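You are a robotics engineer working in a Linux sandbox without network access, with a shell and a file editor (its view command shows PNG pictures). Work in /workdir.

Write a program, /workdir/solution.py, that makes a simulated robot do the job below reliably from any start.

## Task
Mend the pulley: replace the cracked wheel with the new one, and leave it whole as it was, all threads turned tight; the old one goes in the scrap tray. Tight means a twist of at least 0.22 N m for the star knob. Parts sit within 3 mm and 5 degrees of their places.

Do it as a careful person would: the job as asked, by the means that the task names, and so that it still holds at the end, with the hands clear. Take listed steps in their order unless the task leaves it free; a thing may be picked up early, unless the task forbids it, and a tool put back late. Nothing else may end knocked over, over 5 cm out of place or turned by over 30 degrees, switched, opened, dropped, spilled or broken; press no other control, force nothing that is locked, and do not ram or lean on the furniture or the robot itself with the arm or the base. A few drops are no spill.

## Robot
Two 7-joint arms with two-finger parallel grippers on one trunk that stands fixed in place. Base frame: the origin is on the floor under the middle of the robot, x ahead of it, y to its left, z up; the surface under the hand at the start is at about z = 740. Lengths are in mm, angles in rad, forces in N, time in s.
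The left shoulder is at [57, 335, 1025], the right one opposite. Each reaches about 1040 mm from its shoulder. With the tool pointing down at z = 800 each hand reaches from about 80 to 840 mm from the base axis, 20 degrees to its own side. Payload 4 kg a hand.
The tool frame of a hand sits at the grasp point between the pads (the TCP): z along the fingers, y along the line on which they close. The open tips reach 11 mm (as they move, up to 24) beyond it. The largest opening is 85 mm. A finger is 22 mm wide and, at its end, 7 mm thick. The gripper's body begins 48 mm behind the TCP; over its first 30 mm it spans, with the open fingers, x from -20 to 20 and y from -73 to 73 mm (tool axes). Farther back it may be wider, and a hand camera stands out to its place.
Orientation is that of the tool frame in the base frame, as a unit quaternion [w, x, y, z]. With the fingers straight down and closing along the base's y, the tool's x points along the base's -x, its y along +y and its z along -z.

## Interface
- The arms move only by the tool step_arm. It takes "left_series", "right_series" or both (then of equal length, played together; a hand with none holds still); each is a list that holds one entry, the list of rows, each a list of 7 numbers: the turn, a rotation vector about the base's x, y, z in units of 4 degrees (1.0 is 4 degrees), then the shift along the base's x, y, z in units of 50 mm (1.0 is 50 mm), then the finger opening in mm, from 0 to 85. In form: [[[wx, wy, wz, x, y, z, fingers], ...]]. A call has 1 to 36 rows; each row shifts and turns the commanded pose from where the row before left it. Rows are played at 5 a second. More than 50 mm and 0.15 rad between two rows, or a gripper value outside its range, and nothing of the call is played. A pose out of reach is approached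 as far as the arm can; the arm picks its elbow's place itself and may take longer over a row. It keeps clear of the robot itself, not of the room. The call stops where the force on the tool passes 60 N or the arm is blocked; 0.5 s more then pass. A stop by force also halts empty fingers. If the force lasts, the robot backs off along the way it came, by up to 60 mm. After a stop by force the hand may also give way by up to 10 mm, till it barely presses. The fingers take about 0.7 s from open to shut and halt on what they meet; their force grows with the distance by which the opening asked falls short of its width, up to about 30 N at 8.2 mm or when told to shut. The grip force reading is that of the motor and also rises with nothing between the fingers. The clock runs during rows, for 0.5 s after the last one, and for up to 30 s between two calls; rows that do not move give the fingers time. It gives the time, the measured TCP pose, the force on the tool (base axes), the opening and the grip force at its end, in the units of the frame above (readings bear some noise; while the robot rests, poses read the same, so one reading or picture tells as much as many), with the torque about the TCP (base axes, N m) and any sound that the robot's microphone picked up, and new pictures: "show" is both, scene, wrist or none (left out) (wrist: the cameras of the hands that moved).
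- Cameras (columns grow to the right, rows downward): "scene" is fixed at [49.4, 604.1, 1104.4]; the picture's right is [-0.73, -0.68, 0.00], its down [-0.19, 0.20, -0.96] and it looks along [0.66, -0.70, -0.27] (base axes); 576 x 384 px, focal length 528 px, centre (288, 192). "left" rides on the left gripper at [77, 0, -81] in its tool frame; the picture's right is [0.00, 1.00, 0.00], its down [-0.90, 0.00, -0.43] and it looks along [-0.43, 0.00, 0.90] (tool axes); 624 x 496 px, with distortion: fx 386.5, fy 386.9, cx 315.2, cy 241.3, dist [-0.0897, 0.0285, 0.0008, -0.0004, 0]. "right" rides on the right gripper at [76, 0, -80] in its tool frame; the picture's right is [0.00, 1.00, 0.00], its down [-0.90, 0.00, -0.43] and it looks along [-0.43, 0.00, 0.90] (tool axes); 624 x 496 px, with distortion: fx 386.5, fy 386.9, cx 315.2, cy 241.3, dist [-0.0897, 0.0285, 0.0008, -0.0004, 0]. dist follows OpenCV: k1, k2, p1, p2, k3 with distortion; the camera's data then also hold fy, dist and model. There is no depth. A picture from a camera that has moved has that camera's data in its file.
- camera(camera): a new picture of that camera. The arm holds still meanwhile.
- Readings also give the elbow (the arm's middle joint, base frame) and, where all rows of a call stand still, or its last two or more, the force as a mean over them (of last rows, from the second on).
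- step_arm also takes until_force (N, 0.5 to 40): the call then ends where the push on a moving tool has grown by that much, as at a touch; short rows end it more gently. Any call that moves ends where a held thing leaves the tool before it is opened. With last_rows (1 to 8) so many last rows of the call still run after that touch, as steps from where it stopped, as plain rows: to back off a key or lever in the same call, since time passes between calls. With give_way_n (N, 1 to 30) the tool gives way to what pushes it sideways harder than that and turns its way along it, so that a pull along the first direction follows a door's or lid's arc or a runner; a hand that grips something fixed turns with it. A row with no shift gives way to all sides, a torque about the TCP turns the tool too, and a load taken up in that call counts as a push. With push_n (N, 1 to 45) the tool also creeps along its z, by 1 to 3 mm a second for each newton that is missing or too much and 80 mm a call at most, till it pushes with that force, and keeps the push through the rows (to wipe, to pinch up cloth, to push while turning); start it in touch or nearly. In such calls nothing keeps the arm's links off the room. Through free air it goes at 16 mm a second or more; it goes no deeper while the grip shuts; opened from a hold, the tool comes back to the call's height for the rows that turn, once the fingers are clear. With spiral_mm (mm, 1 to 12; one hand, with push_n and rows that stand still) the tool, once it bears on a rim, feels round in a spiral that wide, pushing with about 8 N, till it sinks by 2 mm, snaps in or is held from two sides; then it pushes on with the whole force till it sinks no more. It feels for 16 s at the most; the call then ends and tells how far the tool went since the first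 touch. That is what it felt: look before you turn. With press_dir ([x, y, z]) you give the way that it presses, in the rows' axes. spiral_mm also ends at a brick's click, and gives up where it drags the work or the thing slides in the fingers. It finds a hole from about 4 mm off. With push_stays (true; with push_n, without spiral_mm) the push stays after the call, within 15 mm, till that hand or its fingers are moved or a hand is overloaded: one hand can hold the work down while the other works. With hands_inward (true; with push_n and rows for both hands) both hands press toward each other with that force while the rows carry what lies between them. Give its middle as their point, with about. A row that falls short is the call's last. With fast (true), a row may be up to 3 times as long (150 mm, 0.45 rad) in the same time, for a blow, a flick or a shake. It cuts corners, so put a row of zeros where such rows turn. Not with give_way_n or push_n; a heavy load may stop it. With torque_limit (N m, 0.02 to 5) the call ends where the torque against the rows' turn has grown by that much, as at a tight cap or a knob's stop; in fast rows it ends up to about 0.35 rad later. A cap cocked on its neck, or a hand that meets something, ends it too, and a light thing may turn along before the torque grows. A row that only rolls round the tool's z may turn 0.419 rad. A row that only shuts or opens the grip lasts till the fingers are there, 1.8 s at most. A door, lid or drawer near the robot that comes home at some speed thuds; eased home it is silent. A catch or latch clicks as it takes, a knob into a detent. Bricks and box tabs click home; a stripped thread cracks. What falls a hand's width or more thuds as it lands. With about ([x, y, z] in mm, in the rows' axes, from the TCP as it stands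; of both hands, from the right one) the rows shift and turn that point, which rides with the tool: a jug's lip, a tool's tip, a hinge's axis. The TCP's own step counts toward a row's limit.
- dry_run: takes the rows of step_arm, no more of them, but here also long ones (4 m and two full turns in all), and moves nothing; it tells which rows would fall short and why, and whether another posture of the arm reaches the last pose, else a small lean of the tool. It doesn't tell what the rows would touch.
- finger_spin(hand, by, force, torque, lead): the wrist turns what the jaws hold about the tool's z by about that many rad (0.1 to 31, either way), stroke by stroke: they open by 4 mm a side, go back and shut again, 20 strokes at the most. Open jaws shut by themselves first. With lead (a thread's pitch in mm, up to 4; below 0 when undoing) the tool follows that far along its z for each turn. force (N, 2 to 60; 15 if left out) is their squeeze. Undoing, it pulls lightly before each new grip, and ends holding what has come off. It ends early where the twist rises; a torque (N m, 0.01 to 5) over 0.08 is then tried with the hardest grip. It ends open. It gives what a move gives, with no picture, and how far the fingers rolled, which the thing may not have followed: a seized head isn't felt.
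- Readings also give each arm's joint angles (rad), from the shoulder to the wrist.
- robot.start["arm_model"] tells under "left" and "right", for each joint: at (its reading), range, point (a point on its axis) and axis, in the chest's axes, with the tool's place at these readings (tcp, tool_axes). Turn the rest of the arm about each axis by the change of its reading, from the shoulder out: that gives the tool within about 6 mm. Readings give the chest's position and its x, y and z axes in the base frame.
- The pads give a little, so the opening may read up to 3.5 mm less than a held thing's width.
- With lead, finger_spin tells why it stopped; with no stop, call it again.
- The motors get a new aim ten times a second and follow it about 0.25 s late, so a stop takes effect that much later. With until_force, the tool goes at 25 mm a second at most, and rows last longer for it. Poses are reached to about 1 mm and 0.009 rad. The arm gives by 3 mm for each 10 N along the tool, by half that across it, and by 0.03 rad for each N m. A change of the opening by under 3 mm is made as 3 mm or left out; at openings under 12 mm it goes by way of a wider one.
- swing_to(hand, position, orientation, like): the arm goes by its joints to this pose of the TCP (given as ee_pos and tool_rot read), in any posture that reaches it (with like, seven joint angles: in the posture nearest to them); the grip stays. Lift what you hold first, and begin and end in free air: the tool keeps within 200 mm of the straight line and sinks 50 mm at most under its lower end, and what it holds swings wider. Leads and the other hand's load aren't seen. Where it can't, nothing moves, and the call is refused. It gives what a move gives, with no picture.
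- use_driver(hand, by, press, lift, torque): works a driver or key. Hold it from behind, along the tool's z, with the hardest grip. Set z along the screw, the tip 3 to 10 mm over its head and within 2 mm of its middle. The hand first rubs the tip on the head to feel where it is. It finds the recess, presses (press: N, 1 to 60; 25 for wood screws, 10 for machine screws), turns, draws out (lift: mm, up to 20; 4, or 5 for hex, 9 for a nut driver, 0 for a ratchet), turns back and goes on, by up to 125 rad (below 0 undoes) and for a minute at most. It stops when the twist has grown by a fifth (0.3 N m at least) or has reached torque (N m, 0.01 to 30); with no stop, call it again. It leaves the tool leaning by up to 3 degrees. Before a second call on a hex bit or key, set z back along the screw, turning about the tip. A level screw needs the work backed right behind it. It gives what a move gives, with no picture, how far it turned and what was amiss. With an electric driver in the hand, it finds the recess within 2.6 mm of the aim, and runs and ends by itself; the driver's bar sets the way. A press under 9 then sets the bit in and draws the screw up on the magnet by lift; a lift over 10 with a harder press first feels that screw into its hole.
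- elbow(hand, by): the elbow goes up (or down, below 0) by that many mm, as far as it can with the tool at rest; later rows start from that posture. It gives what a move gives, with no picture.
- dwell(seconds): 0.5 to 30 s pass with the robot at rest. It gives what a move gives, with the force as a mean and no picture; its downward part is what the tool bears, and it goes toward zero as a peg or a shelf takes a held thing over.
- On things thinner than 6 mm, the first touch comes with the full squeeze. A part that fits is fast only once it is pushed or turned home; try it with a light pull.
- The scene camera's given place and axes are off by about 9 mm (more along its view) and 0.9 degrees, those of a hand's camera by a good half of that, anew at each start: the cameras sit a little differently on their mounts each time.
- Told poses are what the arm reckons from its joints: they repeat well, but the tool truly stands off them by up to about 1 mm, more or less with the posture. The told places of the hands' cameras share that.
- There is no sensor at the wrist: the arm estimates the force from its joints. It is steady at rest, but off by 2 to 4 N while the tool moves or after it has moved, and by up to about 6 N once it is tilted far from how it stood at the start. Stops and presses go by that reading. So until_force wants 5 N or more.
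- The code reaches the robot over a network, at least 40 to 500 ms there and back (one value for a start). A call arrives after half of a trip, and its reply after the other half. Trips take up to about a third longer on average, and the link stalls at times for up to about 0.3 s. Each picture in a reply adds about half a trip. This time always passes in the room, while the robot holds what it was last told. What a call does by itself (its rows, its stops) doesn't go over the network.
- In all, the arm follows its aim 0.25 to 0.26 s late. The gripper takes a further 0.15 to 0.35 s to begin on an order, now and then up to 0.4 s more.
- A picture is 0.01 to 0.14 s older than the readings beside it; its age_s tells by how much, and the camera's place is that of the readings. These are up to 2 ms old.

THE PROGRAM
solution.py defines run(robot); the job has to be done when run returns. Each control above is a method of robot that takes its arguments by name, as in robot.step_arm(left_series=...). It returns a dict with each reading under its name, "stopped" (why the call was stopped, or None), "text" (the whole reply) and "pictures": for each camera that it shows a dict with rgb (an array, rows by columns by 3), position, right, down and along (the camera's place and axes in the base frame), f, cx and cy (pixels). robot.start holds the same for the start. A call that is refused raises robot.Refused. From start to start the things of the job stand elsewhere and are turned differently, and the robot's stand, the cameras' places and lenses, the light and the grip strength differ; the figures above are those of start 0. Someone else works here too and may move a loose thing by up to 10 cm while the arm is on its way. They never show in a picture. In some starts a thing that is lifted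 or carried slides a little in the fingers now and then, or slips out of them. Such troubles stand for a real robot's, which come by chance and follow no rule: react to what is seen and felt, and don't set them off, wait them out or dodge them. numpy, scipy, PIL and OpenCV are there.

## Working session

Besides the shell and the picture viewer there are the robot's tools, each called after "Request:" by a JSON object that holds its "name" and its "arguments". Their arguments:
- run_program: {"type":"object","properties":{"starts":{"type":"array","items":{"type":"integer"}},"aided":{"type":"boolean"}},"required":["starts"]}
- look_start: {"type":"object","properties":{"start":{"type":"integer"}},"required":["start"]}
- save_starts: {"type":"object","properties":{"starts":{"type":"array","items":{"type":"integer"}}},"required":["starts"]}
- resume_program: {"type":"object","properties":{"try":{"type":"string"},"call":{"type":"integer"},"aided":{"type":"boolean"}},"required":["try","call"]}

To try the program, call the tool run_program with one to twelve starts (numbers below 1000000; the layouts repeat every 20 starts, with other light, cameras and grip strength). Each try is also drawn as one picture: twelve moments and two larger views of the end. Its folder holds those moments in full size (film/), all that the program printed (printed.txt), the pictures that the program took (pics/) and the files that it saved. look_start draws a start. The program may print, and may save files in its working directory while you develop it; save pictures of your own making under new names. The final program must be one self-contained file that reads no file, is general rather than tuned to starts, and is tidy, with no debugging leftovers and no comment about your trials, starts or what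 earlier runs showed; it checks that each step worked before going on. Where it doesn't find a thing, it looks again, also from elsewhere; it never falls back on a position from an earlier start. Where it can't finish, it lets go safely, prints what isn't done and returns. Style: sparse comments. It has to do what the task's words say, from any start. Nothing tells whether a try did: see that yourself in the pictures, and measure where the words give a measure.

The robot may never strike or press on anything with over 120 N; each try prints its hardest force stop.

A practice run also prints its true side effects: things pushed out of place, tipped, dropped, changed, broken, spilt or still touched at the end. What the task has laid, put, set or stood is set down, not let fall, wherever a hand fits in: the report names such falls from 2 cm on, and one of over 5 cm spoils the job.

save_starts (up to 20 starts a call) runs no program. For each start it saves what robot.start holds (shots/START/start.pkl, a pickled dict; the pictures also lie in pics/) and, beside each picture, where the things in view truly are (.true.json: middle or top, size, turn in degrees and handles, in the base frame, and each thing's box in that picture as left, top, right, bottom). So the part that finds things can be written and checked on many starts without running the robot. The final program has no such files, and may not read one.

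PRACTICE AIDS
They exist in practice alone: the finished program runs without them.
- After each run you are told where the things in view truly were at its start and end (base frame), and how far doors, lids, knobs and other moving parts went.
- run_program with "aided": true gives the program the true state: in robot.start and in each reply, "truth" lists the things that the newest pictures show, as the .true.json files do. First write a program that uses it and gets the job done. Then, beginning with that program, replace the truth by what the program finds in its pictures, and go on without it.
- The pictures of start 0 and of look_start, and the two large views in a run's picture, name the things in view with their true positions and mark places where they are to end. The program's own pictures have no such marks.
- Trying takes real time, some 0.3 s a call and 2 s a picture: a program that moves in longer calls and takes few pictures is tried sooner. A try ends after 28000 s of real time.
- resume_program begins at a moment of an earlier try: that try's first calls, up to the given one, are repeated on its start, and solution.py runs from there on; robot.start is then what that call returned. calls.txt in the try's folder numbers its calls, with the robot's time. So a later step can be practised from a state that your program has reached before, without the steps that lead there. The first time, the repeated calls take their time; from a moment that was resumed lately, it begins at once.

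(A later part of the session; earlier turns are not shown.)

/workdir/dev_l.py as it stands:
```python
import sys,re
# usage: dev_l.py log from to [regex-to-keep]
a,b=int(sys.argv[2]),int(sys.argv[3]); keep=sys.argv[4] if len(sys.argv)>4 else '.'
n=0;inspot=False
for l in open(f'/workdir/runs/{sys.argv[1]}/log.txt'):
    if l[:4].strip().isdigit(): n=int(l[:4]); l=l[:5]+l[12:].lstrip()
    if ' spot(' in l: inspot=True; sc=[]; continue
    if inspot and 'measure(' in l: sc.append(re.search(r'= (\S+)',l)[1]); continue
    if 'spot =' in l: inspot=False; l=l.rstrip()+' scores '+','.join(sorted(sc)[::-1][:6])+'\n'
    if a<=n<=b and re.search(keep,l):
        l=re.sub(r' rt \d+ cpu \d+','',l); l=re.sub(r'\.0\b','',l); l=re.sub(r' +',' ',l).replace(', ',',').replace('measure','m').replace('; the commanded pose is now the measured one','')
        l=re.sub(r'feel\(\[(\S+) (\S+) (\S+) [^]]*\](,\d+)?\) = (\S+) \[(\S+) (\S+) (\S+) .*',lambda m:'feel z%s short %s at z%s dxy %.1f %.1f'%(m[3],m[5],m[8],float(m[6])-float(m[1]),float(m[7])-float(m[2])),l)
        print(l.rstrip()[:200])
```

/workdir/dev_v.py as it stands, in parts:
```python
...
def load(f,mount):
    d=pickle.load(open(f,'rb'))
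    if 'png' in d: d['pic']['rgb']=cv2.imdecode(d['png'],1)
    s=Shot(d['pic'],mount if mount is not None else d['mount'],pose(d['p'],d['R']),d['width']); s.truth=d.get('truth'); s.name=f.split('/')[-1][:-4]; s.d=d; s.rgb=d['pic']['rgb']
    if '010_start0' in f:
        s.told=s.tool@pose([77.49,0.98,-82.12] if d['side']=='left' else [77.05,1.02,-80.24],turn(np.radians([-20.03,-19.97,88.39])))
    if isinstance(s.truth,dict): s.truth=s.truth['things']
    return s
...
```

Request:
{"name": "run_program", "arguments": {"starts": [2,3,4,5,6,7,9,11,12,15,16,17], "aided": true}}

```text
start 2: the program ran to its end; ended at 778 s after 485 calls; force stops 0; side effects: none; picture: runs/011_start2/film.png
truly, at the start (base frame, mm): side plate middle [545.0, 40.0, 796.0], turned -90.0 degrees; hanger middle [545.0, 40.0, 824.0], turned -90.0 degrees; wheel middle [545.0, 98.0, 764.0], turned -90.0 degrees; spacer middle [545.0, 98.0, 798.0], turned -90.0 degrees; wheel middle [615.0, 339.0, 756.0], turned -117.0 degrees; star knob middle [545.0, 98.0, 819.0], turned -90.0 degrees; star knob middle [545.0, -18.0, 819.0], turned -90.0 degrees; cracked wheel middle [545.0, -18.0, 764.0], turned -90.0 degrees; scrap tray top [540.0, -250.0, 744.0], turned -90.0 degrees; scrap tray middle [540.0, -250.0, 757.0], turned -90.0 degrees; pulley frame middle [545.0, 40.0, 780.0], turned -90.0 degrees; leaflet middle [818.0, -5.0, 873.0], turned -77.0 degrees; locking comb middle [460.0, 495.0, 763.0], turned 0.0 degrees
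truly, at the end (base frame, mm): side plate middle [393.0, 239.0, 746.0], turned -91.0 degrees; hanger middle [385.0, 40.0, 761.0], turned -90.0 degrees; wheel middle [546.0, 98.0, 764.0], turned -90.0 degrees; thrust ring middle [545.0, 98.0, 784.0], turned -90.0 degrees; spacer middle [449.0, 66.0, 744.0], turned -90.0 degrees; wheel middle [615.0, 339.0, 756.0], turned -117.0 degrees; thrust ring middle [545.0, -18.0, 784.0], turned -90.0 degrees; spacer middle [450.0, -90.0, 744.0], turned -105.0 degrees; star knob middle [445.0, 125.0, 752.0], turned -94.0 degrees; star knob middle [369.0, -74.0, 752.0], turned -179.0 degrees; cracked wheel middle [545.0, -18.0, 764.0], turned -90.0 degrees; scrap tray top [540.0, -250.0, 744.0], turned -90.0 degrees; locking comb middle [460.0, 495.0, 763.0], turned 0.0 degrees; scrap tray middle [540.0, -250.0, 757.0], turned -90.0 degrees
 arm did not get there
the right arm did not get there
Stopped: too many attempts failed. Not done: take off the side plate; take off the thrust ring; put the cracked wheel in the scrap tray; put on the new wheel; put on the thrust ring; put on the side plate; put on the spacer; put on the spacer; put on the hanger; put on and tighten a star knob; put on and tighten a star knob; check the scrap tray.
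the right arm did not get there
the right arm did not get there
the right arm did not get there

start 3: the program ran to its end; ended at 1242 s after 700 calls; force stops 0; side effects: none; picture: runs/011_start3/film.png
truly, at the start (base frame, mm): side plate middle [645.0, 90.0, 796.0], turned -90.0 degrees; hanger middle [645.0, 90.0, 824.0], turned -90.0 degrees; wheel middle [645.0, 148.0, 764.0], turned -90.0 degrees; spacer middle [645.0, 148.0, 798.0], turned -90.0 degrees; wheel middle [650.0, 296.0, 756.0], turned -171.0 degrees; spacer middle [645.0, 32.0, 798.0], turned -90.0 degrees; star knob middle [645.0, 148.0, 819.0], turned -90.0 degrees; star knob middle [645.0, 32.0, 819.0], turned -90.0 degrees; cracked wheel middle [645.0, 32.0, 764.0], turned -90.0 degrees; scrap tray top [640.0, -200.0, 744.0], turned -90.0 degrees; pulley frame middle [645.0, 90.0, 780.0], turned -90.0 degrees; locking comb middle [560.0, 545.0, 763.0], turned 0.0 degrees; scrap tray middle [640.0, -200.0, 757.0], turned -90.0 degrees
truly, at the end (base frame, mm): side plate middle [645.0, 91.0, 796.0], turned -90.0 degrees; hanger middle [645.0, 91.0, 824.0], turned -90.0 degrees; wheel middle [645.0, 149.0, 764.0], turned -90.0 degrees; spacer middle [645.0, 148.0, 798.0], turned -109.0 degrees; wheel middle [644.0, 33.0, 764.0], turned -84.0 degrees; star knob middle [645.0, 149.0, 819.0], turned 164.0 degrees; star knob middle [644.0, 33.0, 818.0], turned 146.0 degrees; cracked wheel middle [641.0, -202.0, 760.0], turned -132.0 degrees; scrap tray top [640.0, -200.0, 744.0], turned -90.0 degrees; locking comb middle [560.0, 545.0, 763.0], turned 0.0 degrees; scrap tray middle [640.0, -200.0, 757.0], turned -90.0 degrees

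start 4: the program ran to its end; ended at 1320 s after 690 calls; force stops 0; side effects: none; picture: runs/011_start4/film.png
truly, at the start (base frame, mm): side plate middle [595.0, 40.0, 796.0], turned -90.0 degrees; hanger middle [595.0, 40.0, 824.0], turned -90.0 degrees; wheel middle [595.0, 98.0, 764.0], turned -90.0 degrees; spacer middle [595.0, 98.0, 798.0], turned -90.0 degrees; wheel middle [565.0, 264.0, 756.0], turned -18.0 degrees; spacer middle [595.0, -18.0, 798.0], turned -90.0 degrees; star knob middle [595.0, 98.0, 819.0], turned -90.0 degrees; star knob middle [595.0, -18.0, 819.0], turned -90.0 degrees; cracked wheel middle [595.0, -18.0, 764.0], turned -90.0 degrees; scrap tray top [590.0, -250.0, 744.0], turned -90.0 degrees; scrap tray middle [590.0, -250.0, 757.0], turned -90.0 degrees; pulley frame middle [595.0, 40.0, 780.0], turned -90.0 degrees; locking comb middle [510.0, 495.0, 763.0], turned 0.0 degrees
truly, at the end (base frame, mm): side plate middle [595.0, 41.0, 796.0], turned -90.0 degrees; hanger middle [595.0, 40.0, 824.0], turned -90.0 degrees; wheel middle [595.0, 99.0, 764.0], turned -91.0 degrees; spacer middle [596.0, 98.0, 798.0], turned -91.0 degrees; wheel middle [595.0, -17.0, 764.0], turned -37.0 degrees; spacer middle [594.0, -18.0, 798.0], turned -151.0 degrees; star knob middle [595.0, 99.0, 819.0], turned 169.0 degrees; star knob middle [594.0, -17.0, 818.0], turned 44.0 degrees; cracked wheel middle [592.0, -253.0, 760.0], turned -132.0 degrees; scrap tray top [590.0, -250.0, 744.0], turned -90.0 degrees; locking comb middle [510.0, 495.0, 763.0], turned 0.0 degrees; scrap tray middle [590.0, -250.0, 757.0], turned -90.0 degrees

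start 5: the program ran to its end; ended at 1229 s after 693 calls; force stops 0; side effects: none; picture: runs/011_start5/film.png
truly, at the start (base frame, mm): side plate middle [645.0, 90.0, 796.0], turned -90.0 degrees; hanger middle [645.0, 90.0, 824.0], turned -90.0 degrees; wheel middle [645.0, 148.0, 764.0], turned -90.0 degrees; spacer middle [645.0, 148.0, 798.0], turned -90.0 degrees; wheel middle [636.0, 341.0, 756.0], turned -42.0 degrees; spacer middle [645.0, 32.0, 798.0], turned -90.0 degrees; star knob middle [645.0, 148.0, 819.0], turned -90.0 degrees; star knob middle [645.0, 32.0, 819.0], turned -90.0 degrees; cracked wheel middle [645.0, 32.0, 764.0], turned -90.0 degrees; scrap tray top [640.0, -200.0, 744.0], turned -90.0 degrees; scrap tray middle [640.0, -200.0, 757.0], turned -90.0 degrees; pulley frame middle [645.0, 90.0, 780.0], turned -90.0 degrees; leaflet middle [870.0, 209.0, 873.0], turned -81.0 degrees; locking comb middle [560.0, 545.0, 763.0], turned 0.0 degrees
truly, at the end (base frame, mm): side plate middle [645.0, 90.0, 796.0], turned -91.0 degrees; hanger middle [646.0, 90.0, 824.0], turned -91.0 degrees; wheel middle [645.0, 148.0, 764.0], turned -91.0 degrees; spacer middle [645.0, 148.0, 798.0], turned -104.0 degrees; wheel middle [645.0, 32.0, 764.0], turned -61.0 degrees; spacer middle [644.0, 32.0, 798.0], turned -119.0 degrees; star knob middle [646.0, 148.0, 819.0], turned 176.0 degrees; star knob middle [644.0, 32.0, 818.0], turned 153.0 degrees; cracked wheel middle [641.0, -203.0, 760.0], turned -147.0 degrees; scrap tray top [640.0, -200.0, 744.0], turned -90.0 degrees; locking comb middle [560.0, 545.0, 763.0], turned 0.0 degrees; scrap tray middle [640.0, -200.0, 757.0], turned -90.0 degrees

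start 6: the program ran to its end; ended at 1418 s after 769 calls; force stops 2, the hardest at 60 N; side effects: none; picture: runs/011_start6/film.png
truly, at the start (base frame, mm): side plate middle [595.0, 90.0, 796.0], turned -90.0 degrees; hanger middle [595.0, 90.0, 824.0], turned -90.0 degrees; wheel middle [595.0, 148.0, 764.0], turned -90.0 degrees; spacer middle [595.0, 148.0, 798.0], turned -90.0 degrees; wheel middle [624.0, 401.0, 756.0], turned -134.0 degrees; spacer middle [595.0, 32.0, 798.0], turned -90.0 degrees; star knob middle [595.0, 148.0, 819.0], turned -90.0 degrees; star knob middle [595.0, 32.0, 819.0], turned -90.0 degrees; cracked wheel middle [595.0, 32.0, 764.0], turned -90.0 degrees; scrap tray top [590.0, -200.0, 744.0], turned -90.0 degrees; scrap tray middle [590.0, -200.0, 757.0], turned -90.0 degrees; locking comb middle [510.0, 545.0, 763.0], turned 0.0 degrees; pulley frame middle [595.0, 90.0, 780.0], turned -90.0 degrees; leaflet middle [862.0, 174.0, 873.0], turned -76.0 degrees
truly, at the end (base frame, mm): side plate middle [595.0, 91.0, 796.0], turned -90.0 degrees; hanger middle [595.0, 91.0, 824.0], turned -91.0 degrees; wheel middle [595.0, 149.0, 764.0], turned -90.0 degrees; wheel middle [594.0, 33.0, 764.0], turned -45.0 degrees; star knob middle [595.0, 149.0, 819.0], turned -104.0 degrees; star knob middle [594.0, 33.0, 818.0], turned -103.0 degrees; cracked wheel middle [591.0, -202.0, 760.0], turned -147.0 degrees; scrap tray top [590.0, -200.0, 744.0], turned -90.0 degrees; locking comb middle [510.0, 545.0, 763.0], turned 0.0 degrees; scrap tray middle [590.0, -200.0, 757.0], turned -90.0 degrees; pulley frame middle [595.0, 91.0, 780.0], turned -90.0 degrees
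orce on the tool passed its limit at 60 N (the readings are from after the stop); the commanded pose is now the measured one
the left arm was stopped: stopped in row 3 (left hand): the force on the tool passed its limit at 60 N (the readings are from after the stop); the commanded pose is now the measured one
the left arm did not get there
Trying again: the hanger slipped out of the fingers.
Trying again: the new wheel slipped out of the fingers.
Trying again: the star knob is not where it was.

start 7: the program ran to its end; ended at 1233 s after 693 calls; force stops 0; side effects: none; picture: runs/011_start7/film.png
truly, at the start (base frame, mm): side plate middle [595.0, -10.0, 796.0], turned -90.0 degrees; hanger middle [595.0, -10.0, 824.0], turned -90.0 degrees; wheel middle [595.0, 48.0, 764.0], turned -90.0 degrees; spacer middle [595.0, 48.0, 798.0], turned -90.0 degrees; wheel middle [552.0, 210.0, 756.0], turned -144.0 degrees; spacer middle [595.0, -68.0, 798.0], turned -90.0 degrees; star knob middle [595.0, 48.0, 819.0], turned -90.0 degrees; star knob middle [595.0, -68.0, 819.0], turned -90.0 degrees; cracked wheel middle [595.0, -68.0, 764.0], turned -90.0 degrees; scrap tray top [590.0, -300.0, 744.0], turned -90.0 degrees; scrap tray middle [590.0, -300.0, 757.0], turned -90.0 degrees; pulley frame middle [595.0, -10.0, 780.0], turned -90.0 degrees; locking comb middle [510.0, 445.0, 763.0], turned 0.0 degrees
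truly, at the end (base frame, mm): side plate middle [595.0, -9.0, 796.0], turned -90.0 degrees; hanger middle [595.0, -9.0, 824.0], turned -90.0 degrees; wheel middle [595.0, 49.0, 764.0], turned -90.0 degrees; wheel middle [595.0, -67.0, 764.0], turned -12.0 degrees; star knob middle [595.0, 49.0, 819.0], turned 180.0 degrees; star knob middle [594.0, -67.0, 818.0], turned 61.0 degrees; cracked wheel middle [591.0, -302.0, 760.0], turned -136.0 degrees; scrap tray top [590.0, -300.0, 744.0], turned -90.0 degrees; scrap tray middle [590.0, -300.0, 757.0], turned -90.0 degrees

start 9: the program ran to its end; ended at 1481 s after 718 calls; force stops 0; side effects: none; picture: runs/011_start9/film.png
truly, at the start (base frame, mm): side plate middle [595.0, 40.0, 796.0], turned -90.0 degrees; hanger middle [595.0, 40.0, 824.0], turned -90.0 degrees; wheel middle [595.0, 98.0, 764.0], turned -90.0 degrees; spacer middle [595.0, 98.0, 798.0], turned -90.0 degrees; wheel middle [672.0, 305.0, 756.0], turned -81.0 degrees; spacer middle [595.0, -18.0, 798.0], turned -90.0 degrees; star knob middle [595.0, 98.0, 819.0], turned -90.0 degrees; star knob middle [595.0, -18.0, 819.0], turned -90.0 degrees; cracked wheel middle [595.0, -18.0, 764.0], turned -90.0 degrees; scrap tray top [590.0, -250.0, 744.0], turned -90.0 degrees; scrap tray middle [590.0, -250.0, 757.0], turned -90.0 degrees; locking comb middle [510.0, 495.0, 763.0], turned 0.0 degrees; pulley frame middle [595.0, 40.0, 780.0], turned -90.0 degrees; leaflet middle [826.0, -14.0, 873.0], turned -91.0 degrees
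truly, at the end (base frame, mm): side plate middle [595.0, 41.0, 796.0], turned -90.0 degrees; hanger middle [595.0, 41.0, 824.0], turned -90.0 degrees; wheel middle [595.0, 99.0, 764.0], turned -90.0 degrees; wheel middle [595.0, -17.0, 764.0], turned 5.0 degrees; star knob middle [595.0, 99.0, 819.0], turned -24.0 degrees; star knob middle [594.0, -17.0, 818.0], turned 61.0 degrees; cracked wheel middle [591.0, -252.0, 760.0], turned -131.0 degrees; scrap tray top [590.0, -250.0, 744.0], turned -90.0 degrees; locking comb middle [510.0, 495.0, 763.0], turned 0.0 degrees; scrap tray middle [590.0, -250.0, 757.0], turned -90.0 degrees
Trying again: the star knob is not where it was.

start 11: the program ran to its end; ended at 1651 s after 726 calls; force stops 0; side effects: none; picture: runs/011_start11/film.png
truly, at the start (base frame, mm): side plate middle [695.0, 140.0, 796.0], turned -90.0 degrees; hanger middle [695.0, 140.0, 824.0], turned -90.0 degrees; wheel middle [695.0, 198.0, 764.0], turned -90.0 degrees; spacer middle [695.0, 198.0, 798.0], turned -90.0 degrees; wheel middle [874.0, 371.0, 756.0], turned -81.0 degrees; spacer middle [695.0, 82.0, 798.0], turned -90.0 degrees; star knob middle [695.0, 198.0, 819.0], turned -90.0 degrees; star knob middle [695.0, 82.0, 819.0], turned -90.0 degrees; cracked wheel middle [695.0, 82.0, 764.0], turned -90.0 degrees; scrap tray top [690.0, -150.0, 744.0], turned -90.0 degrees; scrap tray middle [690.0, -150.0, 757.0], turned -90.0 degrees; locking comb middle [610.0, 595.0, 763.0], turned 0.0 degrees; pulley frame middle [695.0, 140.0, 780.0], turned -90.0 degrees
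truly, at the end (base frame, mm): side plate middle [695.0, 141.0, 796.0], turned -91.0 degrees; hanger middle [695.0, 141.0, 824.0], turned -90.0 degrees; wheel middle [695.0, 199.0, 764.0], turned -90.0 degrees; wheel middle [694.0, 82.0, 764.0], turned -123.0 degrees; star knob middle [695.0, 199.0, 819.0], turned 172.0 degrees; star knob middle [694.0, 83.0, 818.0], turned 52.0 degrees; cracked wheel middle [691.0, -152.0, 760.0], turned -161.0 degrees; scrap tray top [690.0, -150.0, 744.0], turned -90.0 degrees
Trying again: the new wheel slipped out of the fingers.

start 12: the program ran to its end; ended at 1546 s after 861 calls; force stops 0; side effects: pb knob1 on the floor; picture: runs/011_start12/film.png
truly, at the start (base frame, mm): side plate middle [645.0, 40.0, 796.0], turned -90.0 degrees; hanger middle [645.0, 40.0, 824.0], turned -90.0 degrees; wheel middle [645.0, 98.0, 764.0], turned -90.0 degrees; spacer middle [645.0, 98.0, 798.0], turned -90.0 degrees; wheel middle [576.0, 327.0, 756.0], turned -179.0 degrees; spacer middle [645.0, -18.0, 798.0], turned -90.0 degrees; star knob middle [645.0, 98.0, 819.0], turned -90.0 degrees; star knob middle [645.0, -18.0, 819.0], turned -90.0 degrees; cracked wheel middle [645.0, -18.0, 764.0], turned -90.0 degrees; scrap tray top [640.0, -250.0, 744.0], turned -90.0 degrees; pulley frame middle [645.0, 40.0, 780.0], turned -90.0 degrees; locking comb middle [560.0, 495.0, 763.0], turned 0.0 degrees; scrap tray middle [640.0, -250.0, 757.0], turned -90.0 degrees
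truly, at the end (base frame, mm): side plate middle [645.0, 39.0, 796.0], turned -91.0 degrees; hanger middle [645.0, 40.0, 824.0], turned -91.0 degrees; wheel middle [646.0, 98.0, 764.0], turned -91.0 degrees; wheel middle [645.0, -18.0, 764.0], turned 117.0 degrees; star knob middle [646.0, 98.0, 819.0], turned 165.0 degrees; star knob middle [305.0, -282.0, 12.0], turned -167.0 degrees; cracked wheel middle [640.0, -252.0, 760.0], turned -135.0 degrees; locking comb middle [560.0, 495.0, 763.0], turned 0.0 degrees; scrap tray middle [640.0, -250.0, 757.0], turned -90.0 degrees
t the star knob.
Trying again: no hand can get at the star knob.
Trying again: no hand can get at the star knob.
Trying again: no hand can get at the star knob.
Trying again: no hand can get at the star knob.
Trying again: no hand can get at the star knob.
Trying again: no hand can get at the star knob.
Trying again: no hand can get at the star knob.
Trying again: no hand can get at the star knob.
Stopped: too many attempts failed. Not done: put on and tighten a star knob; check the scrap tray.

start 15: the program ran to its end; ended at 1462 s after 702 calls; force stops 0; side effects: none; picture: runs/011_start15/film.png
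truly, at the start (base frame, mm): side plate middle [695.0, -10.0, 796.0], turned -90.0 degrees; hanger middle [695.0, -10.0, 824.0], turned -90.0 degrees; wheel middle [695.0, 48.0, 764.0], turned -90.0 degrees; spacer middle [695.0, 48.0, 798.0], turned -90.0 degrees; wheel middle [758.0, 176.0, 756.0], turned 172.0 degrees; spacer middle [695.0, -68.0, 798.0], turned -90.0 degrees; star knob middle [695.0, 48.0, 819.0], turned -90.0 degrees; star knob middle [695.0, -68.0, 819.0], turned -90.0 degrees; cracked wheel middle [695.0, -68.0, 764.0], turned -90.0 degrees; scrap tray top [690.0, -300.0, 744.0], turned -90.0 degrees; scrap tray middle [690.0, -300.0, 757.0], turned -90.0 degrees; pulley frame middle [695.0, -10.0, 780.0], turned -90.0 degrees
truly, at the end (base frame, mm): side plate middle [695.0, -10.0, 796.0], turned -91.0 degrees; hanger middle [695.0, -10.0, 824.0], turned -91.0 degrees; wheel middle [695.0, 48.0, 764.0], turned -90.0 degrees; wheel middle [695.0, -68.0, 764.0], turned -145.0 degrees; star knob middle [695.0, 48.0, 819.0], turned 170.0 degrees; star knob middle [694.0, -68.0, 818.0], turned -176.0 degrees; cracked wheel middle [692.0, -303.0, 760.0], turned -139.0 degrees; scrap tray top [690.0, -300.0, 744.0], turned -90.0 degrees; locking comb middle [610.0, 445.0, 763.0], turned 0.0 degrees; scrap tray middle [690.0, -300.0, 757.0], turned -90.0 degrees

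start 16: the program ran to its end; ended at 1607 s after 719 calls; force stops 0; side effects: none; picture: runs/011_start16/film.png
truly, at the start (base frame, mm): side plate middle [545.0, 40.0, 796.0], turned -90.0 degrees; hanger middle [545.0, 40.0, 824.0], turned -90.0 degrees; wheel middle [545.0, 98.0, 764.0], turned -90.0 degrees; spacer middle [545.0, 98.0, 798.0], turned -90.0 degrees; wheel middle [403.0, 172.0, 756.0], turned 77.0 degrees; spacer middle [545.0, -18.0, 798.0], turned -90.0 degrees; star knob middle [545.0, 98.0, 819.0], turned -90.0 degrees; star knob middle [545.0, -18.0, 819.0], turned -90.0 degrees; cracked wheel middle [545.0, -18.0, 764.0], turned -90.0 degrees; scrap tray top [540.0, -250.0, 744.0], turned -90.0 degrees; scrap tray middle [540.0, -250.0, 757.0], turned -90.0 degrees; pulley frame middle [545.0, 40.0, 780.0], turned -90.0 degrees; leaflet middle [707.0, 117.0, 873.0], turned -89.0 degrees; locking comb middle [460.0, 495.0, 763.0], turned 0.0 degrees
truly, at the end (base frame, mm): side plate middle [545.0, 40.0, 796.0], turned -91.0 degrees; hanger middle [546.0, 40.0, 824.0], turned -90.0 degrees; wheel middle [546.0, 98.0, 764.0], turned -91.0 degrees; wheel middle [545.0, -18.0, 764.0], turned 107.0 degrees; star knob middle [545.0, 98.0, 819.0], turned -128.0 degrees; star knob middle [544.0, -18.0, 818.0], turned 169.0 degrees; cracked wheel middle [541.0, -253.0, 760.0], turned -132.0 degrees; scrap tray top [540.0, -250.0, 744.0], turned -90.0 degrees; scrap tray middle [540.0, -250.0, 757.0], turned -90.0 degrees; leaflet middle [707.0, 117.0, 873.0], turned -89.0 degrees; pulley frame middle [545.0, 40.0, 780.0], turned -91.0 degrees
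Trying again: the hanger is not where it was.

start 17: the program ran to its end; ended at 1313 s after 694 calls; force stops 0; side effects: none; picture: runs/011_start17/film.png
truly, at the start (base frame, mm): side plate middle [695.0, 40.0, 796.0], turned -90.0 degrees; hanger middle [695.0, 40.0, 824.0], turned -90.0 degrees; wheel middle [695.0, 98.0, 764.0], turned -90.0 degrees; spacer middle [695.0, 98.0, 798.0], turned -90.0 degrees; wheel middle [691.0, 290.0, 756.0], turned -6.0 degrees; spacer middle [695.0, -18.0, 798.0], turned -90.0 degrees; star knob middle [695.0, 98.0, 819.0], turned -90.0 degrees; star knob middle [695.0, -18.0, 819.0], turned -90.0 degrees; cracked wheel middle [695.0, -18.0, 764.0], turned -90.0 degrees; scrap tray top [690.0, -250.0, 744.0], turned -90.0 degrees; scrap tray middle [690.0, -250.0, 757.0], turned -90.0 degrees; pulley frame middle [695.0, 40.0, 780.0], turned -90.0 degrees; locking comb middle [610.0, 495.0, 763.0], turned 0.0 degrees; leaflet middle [892.0, 131.0, 873.0], turned -86.0 degrees
truly, at the end (base frame, mm): side plate middle [695.0, 40.0, 796.0], turned -90.0 degrees; hanger middle [695.0, 40.0, 824.0], turned -90.0 degrees; wheel middle [695.0, 99.0, 764.0], turned -90.0 degrees; wheel middle [694.0, -18.0, 764.0], turned -56.0 degrees; star knob middle [695.0, 98.0, 819.0], turned 166.0 degrees; star knob middle [694.0, -18.0, 818.0], turned -82.0 degrees; cracked wheel middle [691.0, -253.0, 760.0], turned -135.0 degrees; scrap tray top [690.0, -250.0, 744.0], turned -90.0 degrees; locking comb middle [610.0, 495.0, 763.0], turned 0.0 degrees; scrap tray middle [690.0, -250.0, 757.0], turned -90.0 degrees
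```

```bash
cd /workdir; grep -n -v '^ *[0-9]' runs/011_start2/log.txt | head -8; n=$(grep -m1 -B3 'did not get' runs/011_start2/log.txt | head -1 | cut -c1-4); python3 dev_l.py 011_start2 $((n-22)) $((n+12)) | head -50
```

```text
125:Trying again: the right arm did not get there.
128:the right arm did not get there
130:the right arm did not get there
132:the right arm did not get there
135:Trying again: the right arm did not get there.
138:the right arm did not get there
140:the right arm did not get there
142:the right arm did not get there
 244 feel z853 short 0 at z852.4 dxy 0.2 0.2
 244 lay_down(right,[450 -90 740 h-112.2 t0])
 247 inspect_load(right) = True held [-1.14 0.05 25.39] ax [-0.15 -0. ] [451 -89.7 751.9 h-112.4 t0.1] TRUE [450,-89,757] h-105 t0 err [ 1. -0.7 -0.6]
 250 feel z759.4 short 5.86 at z765.2 dxy 0.7 0.0
 257 m(<spacerA>,(#52,#53)) = 0.79 [450 -89.5 739.8 h-117.1 t0] TRUE [450,-90,744] h-105 t0 err [0. 0.5 0.3]
 257 bring = True
 257 bring(<side plate>,laid_aside)
 257 plan(<side plate>,None) = plan(right [545.5 40.3 819.1 h89.7 t180] w52 -> [390 255 769.1 h89.7 t180] w29 False)
 263 m_pulley((#54,#55)) = 0.87 [545.6 40.2 740.1 h-90.1 t0] TRUE [546,40,780] h-90 t0 err [-0.4 0.2 -0.4]
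 263 m(<side plate>,(#54,#55)) = 0.79 [545.6 39.4 789.1 h-90.1 t0] TRUE [545,40,796] h-90 t0 err [ 0.6 -0.6 -0.9]
 263 plan(<side plate>,None) = plan(right [545.6 39.4 818.2 h89.9 t180] w53 -> [390 255 769.1 h89.9 t180] w29 False)
 263 pick(<side plate>,plan(right [545.6 39.4 818.2 h89.9 t180] w53 -> [390 255 769.1 h89.9 t180] w29 False))
 265 feel z818.2 short 0 at z817.3 dxy -0.1 -0.1
 267 feel z857.1 short 0 at z857 dxy 0.5 0.2
 267 lay_down(right,[390 255 740 h-90.1 t0])
Trying again: the right arm did not get there.
 270 recover()
 270 lay_down(right,[390 255 740 h-90.1 t0])
the right arm did not get there
 273 lay_down(right,[390 255 740 h-90.1 t0])
the right arm did not get there
 276 lay_down(right,[390 255 740 h-90.1 t0])
the right arm did not get there
```

```bash
cd /workdir && grep -n -v '^ *[0-9]' runs/011_start6/log.txt | cut -c1-150| head -12;  grep -n -v '^ *[0-9]' runs/011_start12/log.txt | cut -c1-150| head -12
```

```text
86:Trying again: the left arm did not get there.
90:the left arm was stopped: stopped in row 3 (left hand): the force on the tool passed its limit at 60 N (the readings are from after the stop); the 
93:the left arm was stopped: stopped in row 3 (left hand): the force on the tool passed its limit at 60 N (the readings are from after the stop); the 
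95:the left arm did not get there
102:Trying again: the hanger slipped out of the fingers.
202:Trying again: the new wheel slipped out of the fingers.
336:Trying again: the star knob is not where it was.
46:Trying again: the star knob slipped out of the fingers.
177:Trying again: the thrust ring slipped out of the fingers.
243:Trying again: the thrust ring slipped out of the fingers.
287:Trying again: the side plate slipped out of the fingers.
323:Trying again: the fingers did not close on the part.
329:Trying again: the spacer is not where it was.
451:Trying again: the fingers lost the star knob.
459:Trying again: the star knob is not where it was.
485:Trying again: the star knob is not where it was.
509:Trying again: no hand can get at the star knob.
513:Trying again: no hand can get at the star knob.
517:Trying again: no hand can get at the star knob.
```

```bash
cd /workdir && awk '$1>=267 && $1<=270' runs/011_start2/raw.txt | cut -c1-260; grep left runs/011_start2/raw.txt | tail -1 | cut -c1-240; echo; sed -n 80,112p runs/011_start6/log.txt | cut -c1-190; 
```

```text
267 548.6 right 10 {'until_force': 14} [546.1, 39.6, 857.0] f [0.6, -0.8, -4.7] tq [0.11, 0.18, -0.12] w 14.0 38.1 q [0.382, 0.958, -0.614, 1.105, 0.525, 1.22, 0.613] el [380.2, -207.8, 1270.0] 
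268 552.3 right 16 {} [400.2, 242.0, 813.8] f [-0.2, -0.4, -3.9] tq [0.13, 0.06, 0.09] w 14.0 37.8 q [0.846, 1.131, -0.569, 0.833, 0.532, 1.288, 0.3] el [316.1, -50.1, 1207.1] 
269 553.1 right 1 {} [399.5, 242.7, 812.5] f [-0.4, -0.5, -2.9] tq [0.14, 0.03, 0.1] w 14.0 38.1 q [0.848, 1.133, -0.569, 0.831, 0.534, 1.286, 0.298] el [316.0, -49.9, 1206.1] 
270 554.0 right 1 {} [399.7, 242.6, 812.7] f [-0.5, -0.6, -2.9] tq [0.15, 0.04, 0.09] w 14.0 37.7 q [0.846, 1.133, -0.569, 0.831, 0.534, 1.286, 0.298] el [316.0, -49.9, 1206.1] 
23 45.8 left 22 {} [410.1, 350.0, 1044.2] f [1.2, -2.0, -0.8] tq [0.26, 0.19, 0.31] w 85.2 0.1 q [0.464, 0.117, 0.595, 1.759, -0.068, 1.285, 0.091] el [110.0, 312.0, 1441.9] 

 197  446.8  measure(<hanger>, (#39,#40)) = 0.72 [594.6 90.3 803.7 h-89.1 t0.0] TRUE [595.0, 90.0, 824.0] h-90.0 t0 err [-0.4  0.3  0.7]
 197  446.8  plan(<hanger>, None) = plan(left [594.6 90.3 836.4 h90.9 t180.0] w115 -> [435.0 90.0 772.7 h90.9 t180.0] w123 False) 
 197  446.8  pick(<hanger>, plan(left [594.6 90.3 836.4 h90.9 t180.0] w115 -> [435.0 90.0 772.7 h90.9 t180.0] w123 False)) rt 831 cpu 22
 199  451.7   feel([594.6 90.3 836.4 h90.9 t180.0]) = 0 [594.7 90.2 835.9 h90.9 t179.6]
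 201  454.9   feel([594.6 90.3 860.7 h90.9 t180.0]) = 0 [594.6 90.3 861.3 h91.0 t179.6]
 201  454.9  lay_down(left, [435.0 90.0 740.0 h-89.1 t0.0]) rt 846 cpu 23
Trying again: the left arm did not get there.
 204  459.4 recover() rt 855 cpu 23
 204  459.4  lay_down(left, [435.0 90.0 740.0 h-89.1 t0.0]) rt 855 cpu 23
 205  460.7     | stopped in row 3 (left hand): the force on the tool passed its limit at 60 N (the readings are from after the stop); the commanded pose is now the measured one
the left arm was stopped: stopped in row 3 (left hand): the force on the tool passed its limit at 60 N (the readings are from after the stop); the commanded pose is now the measured one
 205  460.7  lay_down(left, [435.0 90.0 740.0 h-89.1 t0.0]) rt 858 cpu 23
 206  462.2     | stopped in row 3 (left hand): the force on the tool passed its limit at 60 N (the readings are from after the stop); the commanded pose is now the measured one
the left arm was stopped: stopped in row 3 (left hand): the force on the tool passed its limit at 60 N (the readings are from after the stop); the commanded pose is now the measured one
 206  462.2  lay_down(left, [435.0 90.0 740.0 h-89.1 t0.0]) rt 861 cpu 23
the left arm did not get there
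 209  465.0 bring(<hanger>, laid_aside) rt 867 cpu 23
 209  465.0  plan(<hanger>, None) = plan(left [436.1 90.3 792.1 h91.0 t179.4] w124 -> [435.0 90.0 772.7 h90.9 t180.0] w123 False) 
 216  471.6  measure(<hanger>, (#41,#42)) = 0.34 [436.3 90.1 815.8 h-88.5 t0.0] TRUE [436.0, 90.0, 839.0] h-89.0 t0 err [ 0.3  0.1 -2.2]
 216  471.6  plan(<hanger>, None) = plan(left [436.3 90.1 848.5 h91.5 t180.0] w124 -> [435.0 90.0 772.7 h90.9 t180.0] w123 False) 
 216  471.6  pick(<hanger>, plan(left [436.3 90.1 848.5 h91.5 t180.0] w124 -> [435.0 90.0 772.7 h90.9 t180.0] w123 False)) rt 882 cpu 23
 218  475.6   feel([436.3 90.1 848.5 h91.5 t180.0]) = 0 [436.2 89.7 848.2 h91.5 t179.8]
Trying again: the hanger slipped out of the fingers.
 219  476.8 recover() rt 886 cpu 23
 220  478.2 bring(<hanger>, laid_aside) rt 888 cpu 23
 220  478.2  search(<hanger>) rt 888 cpu 23
 232  495.8   spot(<hanger>, (#43,#44,#45,#46), [435.97  90.05 930.  ], 240) rt 904 cpu 23
 232  495.8    measure(<hanger>, (#43,#44,#45,#46)) = 0.55 [456.3 108.2 739.0 h99.3 t0.0] TRUE [456.0, 108.0, 761.0] h-81.0 t0 err [ 0.3  0.2 -1. ]
 232  495.8    measure(<hanger>, (#43,#44,#45,#46)) = 0.17 [348.1 267.0 753.7 h90.6 t110.6] TRUE [456.0, 108.0, 761.0] h-81.0 t0 err [-88.3 159.1 -14.7]
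 232  495.8    measure(<hanger>, (#43,#44,#45,#46)) = 0.26 [348.9 223.1 762.2 h90.8 t110.6] TRUE [456.0, 108.0, 761.0] h-81.0 t0 err [-87.5 115.3  -6.2]
 232  495.8    measure(<hanger>, (#43,#44,#45,#46)) = 0.23 [349.8 79.8 761.8 h90.6 t108.1] TRUE [456.0, 108.0, 761.0] h-81.0 t0 err [-86.2 -28.   -5.7]
 232  495.8    measure(<hanger>, (#43,#44,#45,#46)) = 0.20 [347.7 2.5 754.9 h90.3 t112.3] TRUE [456.0, 108.0, 761.0] h-81.0 t0 err [ -88.9 -105.3  -14.1]
 232  495.8    measure(<hanger>, (#43,#44,#45,#46)) = 0.22 [350.8 35.4 763.2 h90.7 t109.8] TRUE [456.0, 108.0, 761.0] h-81.0 t0 err [-85.4 -72.4  -4.9]
```

```bash
cd /workdir && awk '$1>=199 && $1<=219' runs/011_start6/raw.txt | cut -c1-215; python3 -c "
import pickle
d=pickle.load(open('shots/0/start.pkl','rb'))
for s in ('left','right'): print(s,d['arm_model'][s])"
```

```text
199 451.7 left 6 {'until_force': 7} [594.7, 90.2, 835.9] f [-0.6, 0.1, 1.2] tq [-0.01, -0.13, -0.28] w 22.4 0.2 q [0.871, 1.016, 0.991, 1.278, -0.843, 1.278, -1.463] el [297.8, 60.1, 1242.1] 
200 452.9 left 1 {} [594.8, 90.0, 836.2] f [-0.6, 0.0, 1.4] tq [-0.04, -0.17, -0.27] w 8.0 36.6 q [0.871, 1.014, 0.991, 1.279, -0.843, 1.276, -1.463] el [297.8, 60.1, 1242.1] 
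201 454.9 left 7 {'until_force': 14} [594.6, 90.3, 861.3] f [-0.1, -0.6, -2.9] tq [0.3, -0.13, -0.19] w 8.0 37.1 q [0.871, 0.981, 1.004, 1.253, -0.815, 1.321, -1.484] el [294.0, 66.0, 1254.0] 
202 457.7 left 11 {} [436.1, 89.3, 795.5] f [-2.7, 2.8, 19.3] tq [-0.12, -0.02, -0.33] w 8.0 37.4 q [1.171, 0.866, 0.991, 1.862, -0.915, 0.955, -1.333] el [194.1, 34.9, 1292.9] 
203 458.6 left 1 {} [437.1, 89.6, 792.1] f [-3.5, 2.4, 30.6] tq [0.1, -0.02, -0.23] w 8.0 36.4 q [1.162, 0.869, 0.979, 1.868, -0.929, 0.942, -1.319] el [197.1, 35.0, 1293.0] 
204 459.4 left 1 {} [436.7, 88.9, 791.9] f [-3.1, 3.2, 40.5] tq [-0.05, 0.13, -0.11] w 8.0 37.0 q [1.175, 0.871, 0.984, 1.868, -0.922, 0.934, -1.328] el [192.7, 33.0, 1292.0] 
205 460.7 left 3 {} [433.0, 90.0, 792.1] f [-1.4, -1.4, -0.5] tq [0.36, -0.14, -0.12] w 8.0 36.7 q [1.185, 0.873, 0.988, 1.866, -0.902, 0.944, -1.356] el [190.1, 31.0, 1291.2] stopped in row 3 (left hand): the force
206 462.2 left 3 {} [434.4, 91.3, 792.2] f [-0.3, -0.7, -0.4] tq [0.21, -0.18, -0.13] w 8.0 36.4 q [1.168, 0.864, 0.974, 1.869, -0.902, 0.935, -1.342] el [194.1, 36.0, 1293.9] stopped in row 3 (left hand): the force
207 463.4 left 3 {} [436.2, 89.6, 792.0] f [-1.1, 2.1, 13.4] tq [0.35, 0.09, -0.19] w 8.0 36.7 q [1.164, 0.86, 0.963, 1.866, -0.899, 0.925, -1.351] el [195.1, 37.2, 1295.1] 
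208 464.2 left 1 {} [436.2, 89.7, 792.0] f [-1.5, 3.0, 23.9] tq [0.27, 0.2, -0.22] w 8.0 37.1 q [1.161, 0.859, 0.958, 1.868, -0.901, 0.922, -1.339] el [196.0, 37.9, 1296.1] 
209 465.0 left 1 {} [436.3, 90.0, 791.9] f [-3.1, 4.2, 36.5] tq [0.21, 0.28, -0.34] w 8.0 36.9 q [1.154, 0.855, 0.955, 1.869, -0.906, 0.92, -1.339] el [197.1, 40.0, 1297.0] 
210 466.8 left 6 {} [434.3, 39.4, 829.6] f [-0.6, 2.8, -1.3] tq [-0.18, 0.12, -0.02] w 8.0 37.0 q [1.265, 0.843, 1.011, 1.737, -0.805, 1.042, -1.464] el [163.0, 28.9, 1301.0] 
211 467.6 left 1 {} [437.1, 40.5, 845.9] f [-0.2, 0.6, -1.1] tq [0.17, -0.16, -0.28] w 8.0 37.1 q [1.258, 0.813, 1.021, 1.721, -0.787, 1.073, -1.475] el [163.0, 38.1, 1310.1] 
214 470.5 left 5 {} [436.1, 90.5, 846.2] f [-1.8, -0.7, -0.8] tq [0.12, -0.32, -0.12] w 8.0 36.5 q [1.22, 0.78, 1.063, 1.826, -0.798, 1.035, -1.419] el [171.0, 52.0, 1320.1] 
217 473.8 left 4 {} [436.3, 89.5, 872.4] f [-1.4, 0.8, 0.0] tq [0.01, -0.23, -0.28] w 21.7 0.1 q [1.243, 0.74, 1.098, 1.796, -0.747, 1.089, -1.466] el [160.9, 59.9, 1332.2] 
218 475.6 left 6 {'until_force': 7} [436.2, 89.7, 848.2] f [0.7, -1.5, -0.2] tq [0.41, -0.02, -0.2] w 21.7 0.1 q [1.22, 0.775, 1.059, 1.822, -0.789, 1.037, -1.436] el [171.0, 53.1, 1322.0] 
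219 476.8 left 1 {} [436.1, 89.7, 848.3] f [0.4, -1.4, -0.1] tq [0.4, -0.08, -0.19] w 0.0 29.9 q [1.22, 0.775, 1.059, 1.822, -0.789, 1.037, -1.436] el [171.0, 53.1, 1322.0] 
left {'at': [-0.50615, 0.46565, -1.09746, 1.36956, 0.4098, 1.54915, 2.59077], 'range': [[-3.05433, 3.05433], [-2.19911, 2.19911], [-3.05433, 3.05433], [0.03491, 2.53073], [-3.05433, 3.05433], [-2.04204, 2.04204], [-3.05433, 3.05433]], 'point': [[60.0, 330.0, -128.4], [57.4, 334.7, 0.0], [136.9, 386.1, 188.0], [216.5, 426.9, 378.5], [390.7, 312.3, 376.5], [480.7, 256.5, 374.1], [480.4, 256.2, 206.7]], 'axis': [[0.0, 0.0, -1.0], [-0.4849, 0.8746, 0.0], [0.3926, 0.2177, 0.8936], [0.4745, 0.7843, -0.3996], [0.8504, -0.5257, -0.022], [0.5258, 0.8506, -0.0013], [-0.001, -0.0009, -1.0]], 'slides': [False, False, False, False, False, False, False], 'tcp': [480.3, 256.0, 64.6], 'tool_axes': [[-1.0, 0.0028, 0.001], [0.0028, 1.0, -0.0009], [-0.001, -0.0009, -1.0]]}
right {'at': [-0.22654, 0.45187, -0.76742, 1.36747, 0.30875, 1.44653, 2.61311], 'range': [[-3.05433, 3.05433], [-2.19911, 2.19911], [-3.05433, 3.05433], [0.03491, 2.53073], [-3.05433, 3.05433], [-2.04204, 2.04204], [-3.05433, 3.05433]], 'point': [[60.0, -330.0, -128.4], [58.8, -335.2, 0.0], [146.9, -362.1, 189.3], [233.5, -377.4, 380.5], [409.2, -267.7, 356.1], [499.9, -214.6, 342.8], [499.3, -214.3, 175.3]], 'axis': [[0.0, 0.0, 1.0], [0.2247, 0.9744, 0.0], [-0.4254, 0.0981, -0.8997], [-0.4469, 0.8417, 0.3031], [-0.8566, -0.5003, 0.1261], [-0.5041, 0.8636, 0.0018], [0.0027, -0.0005, 1.0]], 'slides': [False, False, False, False, False, False, False], 'tcp': [498.9, -214.3, 33.3], 'tool_axes': [[-1.0, 0.0001, 0.0027], [0.0001, 1.0, 0.0005], [-0.0027, 0.0005, -1.0]]}
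```

```bash
cd /workdir && cat > dev_moves.py <<'EOF'
# list jumps in the truth of things that were not in the hand
import pickle,glob,sys,numpy as np
for run in sys.argv[2:]:
    last=None
    for f in sorted(glob.glob(f'runs/{run}/s*.pkl')):
        d=pickle.load(open(f,'rb'))
        cur=[(tuple(map(int,t['centre'])),t['tilt']) for t in d['truth'] if t['name']==sys.argv[1]]
        if last is None or any(min([np.abs(np.subtract(c[0],l[0])).max() for l in seen] or [9])>3 for c in cur):
            print(f[-8:-4],d['side'],d['p'].round(),'load',d['load'],cur)
            seen=(seen if last is not None else [])[-2:]+cur
        last=cur
EOF
python3 dev_moves.py 'star knob' 011_start6; echo; python3 dev_moves.py 'star knob' 011_start9; echo;  python3 dev_moves.py 'hanger' 011_start16
```

```text
s000 left [ 601.   90. 1061.] load None [((595, 148, 819), 0), ((595, 32, 819), 0)]
s015 right [645.  27. 880.] load None [((595, 148, 819), 0), ((595, 32, 826), 0)]
s023 right [501.  59. 785.] load 9 [((595, 148, 819), 0), ((501, 59, 765), 0)]
s024 right [543.  34. 815.] load None [((595, 148, 819), 0), ((500, 59, 752), 0)]
s028 left [620. 105. 881.] load None [((595, 148, 826), 0), ((500, 59, 752), 0)]
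s036 left [495. 119. 784.] load 10 [((495, 120, 765), 0), ((500, 59, 752), 0)]
s037 left [522.  78. 815.] load None [((496, 120, 752), 0), ((426, 75, 752), 0)]
s043 left [436.  90. 930.] load None [((496, 120, 752), 0), ((403, 62, 752), 0)]
s127 left [594. 148. 860.] load 10 [((594, 148, 840), 0), ((403, 62, 752), 0)]
s128 left [637. 173. 884.] load None [((594, 147, 828), 0), ((403, 62, 752), 0)]
s132 left [620. 106. 877.] load None [((594, 149, 822), 0), ((403, 62, 752), 0)]
s148 left [595.  35. 858.] load 9 [((595, 149, 819), 0), ((596, 35, 839), 0)]
s149 left [638.  59. 883.] load None [((595, 149, 819), 0), ((595, 33, 828), 0)]
s153 left [612. -14. 878.] load None [((595, 149, 819), 0), ((594, 33, 822), 0)]
s155 left [550.   7. 874.] load None [((595, 149, 819), 0), ((594, 33, 818), 0)]

s000 left [ 600.   90. 1060.] load None [((595, 98, 819), 0), ((595, -18, 819), 0)]
s015 right [644. -27. 880.] load None [((595, 98, 819), 0), ((595, -18, 826), 0)]
s023 right [495.  10. 785.] load 9 [((595, 98, 819), 0), ((495, 10, 765), 0)]
s024 right [539. -14. 816.] load None [((595, 98, 819), 0), ((496, 10, 752), 0)]
s028 left [616.  53. 880.] load None [((595, 98, 826), 0), ((496, 10, 752), 0)]
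s036 left [495. 125. 786.] load 10 [((496, 126, 767), 0), ((496, 10, 752), 0)]
s037 left [532. 160. 815.] load None [((496, 126, 752), 0), ((496, 10, 752), 0)]
s047 left [544.  95. 815.] load None [((525, 200, 752), 0), ((496, 10, 752), 0)]
s125 left [596.  98. 859.] load 10 [((596, 99, 840), 0), ((496, 10, 752), 0)]
s126 left [619.  54. 883.] load None [((595, 98, 828), 0), ((496, 10, 752), 0)]
s130 left [617.  55. 878.] load None [((595, 99, 822), 0), ((496, 10, 752), 0)]
s138 left [595. -17. 860.] load 9 [((595, 99, 819), 0), ((595, -16, 839), 0)]
s139 left [637.   7. 884.] load None [((595, 99, 819), 0), ((594, -17, 828), 0)]
s143 left [609. -63. 878.] load None [((595, 99, 819), 0), ((595, -17, 822), 0)]
s145 left [550. -41. 874.] load None [((595, 99, 819), 0), ((594, -17, 818), 0)]

s000 left [ 600.   90. 1060.] load None [((545, 40, 824), 0)]
s043 left [395. -16. 787.] load 8 [((394, -15, 775), 0)]
s044 left [396. -65. 824.] load None [((395, -15, 761), 0)]
s110 left [396.  34. 825.] load None [((410, 45, 761), 0)]
s120 left [546.  42. 861.] load 8 [((546, 41, 850), 0)]
s121 left [547.  90. 890.] load None [((546, 40, 824), 0)]
```

```bash
cd /workdir && sed -n 436,451p runs/011_start12/log.txt | cut -c1-4 | head -1; python3 dev_l.py 011_start12 760 850 | grep -v 'feel\|recover' | head -60
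```

```text
 775
 763 wring = 0.72
 763 put_on_knob = True
 763 put_on_knob(<star knobA>)
 763 bring(<star knobA>,seated,<frame>)
 763 plan(<star knobA>,<frame>) = plan(left [542.4 12.5 772.9 h-80.4 t180] w-47 -> [643.4 -17.3 848.4 h-150.9 t180] w-120 True)
 769 m_pulley((#171,#172)) = 0.83 [645.1 39.6 740.4 h-91 t0] TRUE [645,40,780] h-91 t0 err [ 0.1 -0.4 -0.1]
 775 m(<star knobA>,(#173,#174)) = 0.37 [542.8 12.7 741.2 h-168.4 t0] TRUE [543,9,755] h169 t47 err [-0.2 3.7 -1.8]
 775 plan(<star knobA>,<frame>) = plan(left [542.8 12.7 772.1 h-80.3 t180] w-47 -> [644.1 -18.4 847.4 h-151 t180] w-120 True)
 775 pick(<star knobA>,plan(left [542.8 12.7 772.1 h-80.3 t180] w-47 -> [644.1 -18.4 847.4 h-151 t180] w-120 True))
 779 thread_on(left,[644.1 -18.4 816.4 h121 t0])
 782 inspect_load(left) = True held [ 0.22 -1.06 31.7 ] ax [-1.18 0.02] [644 -19.8 828 h121.6 t1.5] TRUE [642,-20,842] h100 t48 err [ 2.3 0.3 -2. ]
 792 m_pulley((#176,#177)) = 0.86 [645.1 39.6 740.9 h-91 t0] TRUE [645,40,780] h-91 t0 err [ 0.1 -0.4 0.4]
 792 m(<star knobA>,(#176,#177)) = 0.36 [643.2 -18.5 816.8 h128.2 t0] TRUE [641,-19,832] h100 t48 err [ 2.2 0.5 -3.2]
 792 bring = True
 792 spin(<star knobA>,-1,5)
 799 m_pulley((#178,#179)) = 0.79 [644 40.6 741.1 h-90.5 t0] TRUE [645,40,780] h-91 t0 err [-1. 0.6 0.6]
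 799 m(<star knobA>,(#178,#179)) = 0.31 [641.5 -18.3 815.6 h141.7 t0] TRUE [641,-19,832] h100 t48 err [ 0.5 0.7 -4.4]
 808 | heard: thud,thud,thud
Trying again: the fingers lost the star knob.
 809 put_on_knob(<star knobA>)
 809 bring(<star knobA>,seated,<frame>)
 809 bring = True
 809 spin(<star knobA>,-1,5)
 815 m_pulley((#180,#181)) = 0.85 [644.1 40.4 741 h-90.5 t0] TRUE [645,40,780] h-91 t0 err [-0.9 0.4 0.5]
 815 m(<star knobA>,(#180,#181)) = 0.15 [642 -18.2 806.9 h123.9 t0] TRUE [646,98,819] h165 t0 err [ -4. -116.2 -0.1]
Trying again: the star knob is not where it was.
 816 put_on_knob(<star knobA>)
 816 bring(<star knobA>,seated,<frame>)
 816 search(<star knobA>)
 828 spot = True [792.1 1.7 748 h94.6 t57.7] TRUE [646,98,819] h165 t0 err [156.2 -97.3 -64.5] scores 0.46,0.45,0.44,0.38,0.36,0.33
 828 plan(<star knobA>,<frame>) = plan(left [801.6 0.8 770.2 h-5.6 t159.7] w18 -> [544 13.8 768 h-75.5 t127] w-42 False)
 835 m(<star knobA>,(#186,#187)) = 0.26 [795.6 0.9 748.8 h88.2 t57.1] TRUE [646,98,819] h165 t0 err [159.7 -97.2 -63.7]
Trying again: the star knob is not where it was.
 836 put_on_knob(<star knobA>)
 836 bring(<star knobA>,seated,<frame>)
 836 search(<star knobA>)
 848 spot = True [670.1 142.6 734.8 h-18.8 t0] TRUE [646,98,819] h165 t0 err [ 24.1 44.6 -72.2] scores 0.51,0.44,0.41,0.41,0.36,0.35
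Trying again: no hand can get at the star knob.
 849 put_on_knob(<star knobA>)
 849 bring(<star knobA>,seated,<frame>)
Trying again: no hand can get at the star knob.
 850 put_on_knob(<star knobA>)
 850 bring(<star knobA>,seated,<frame>)
Trying again: no hand can get at the star knob.
```

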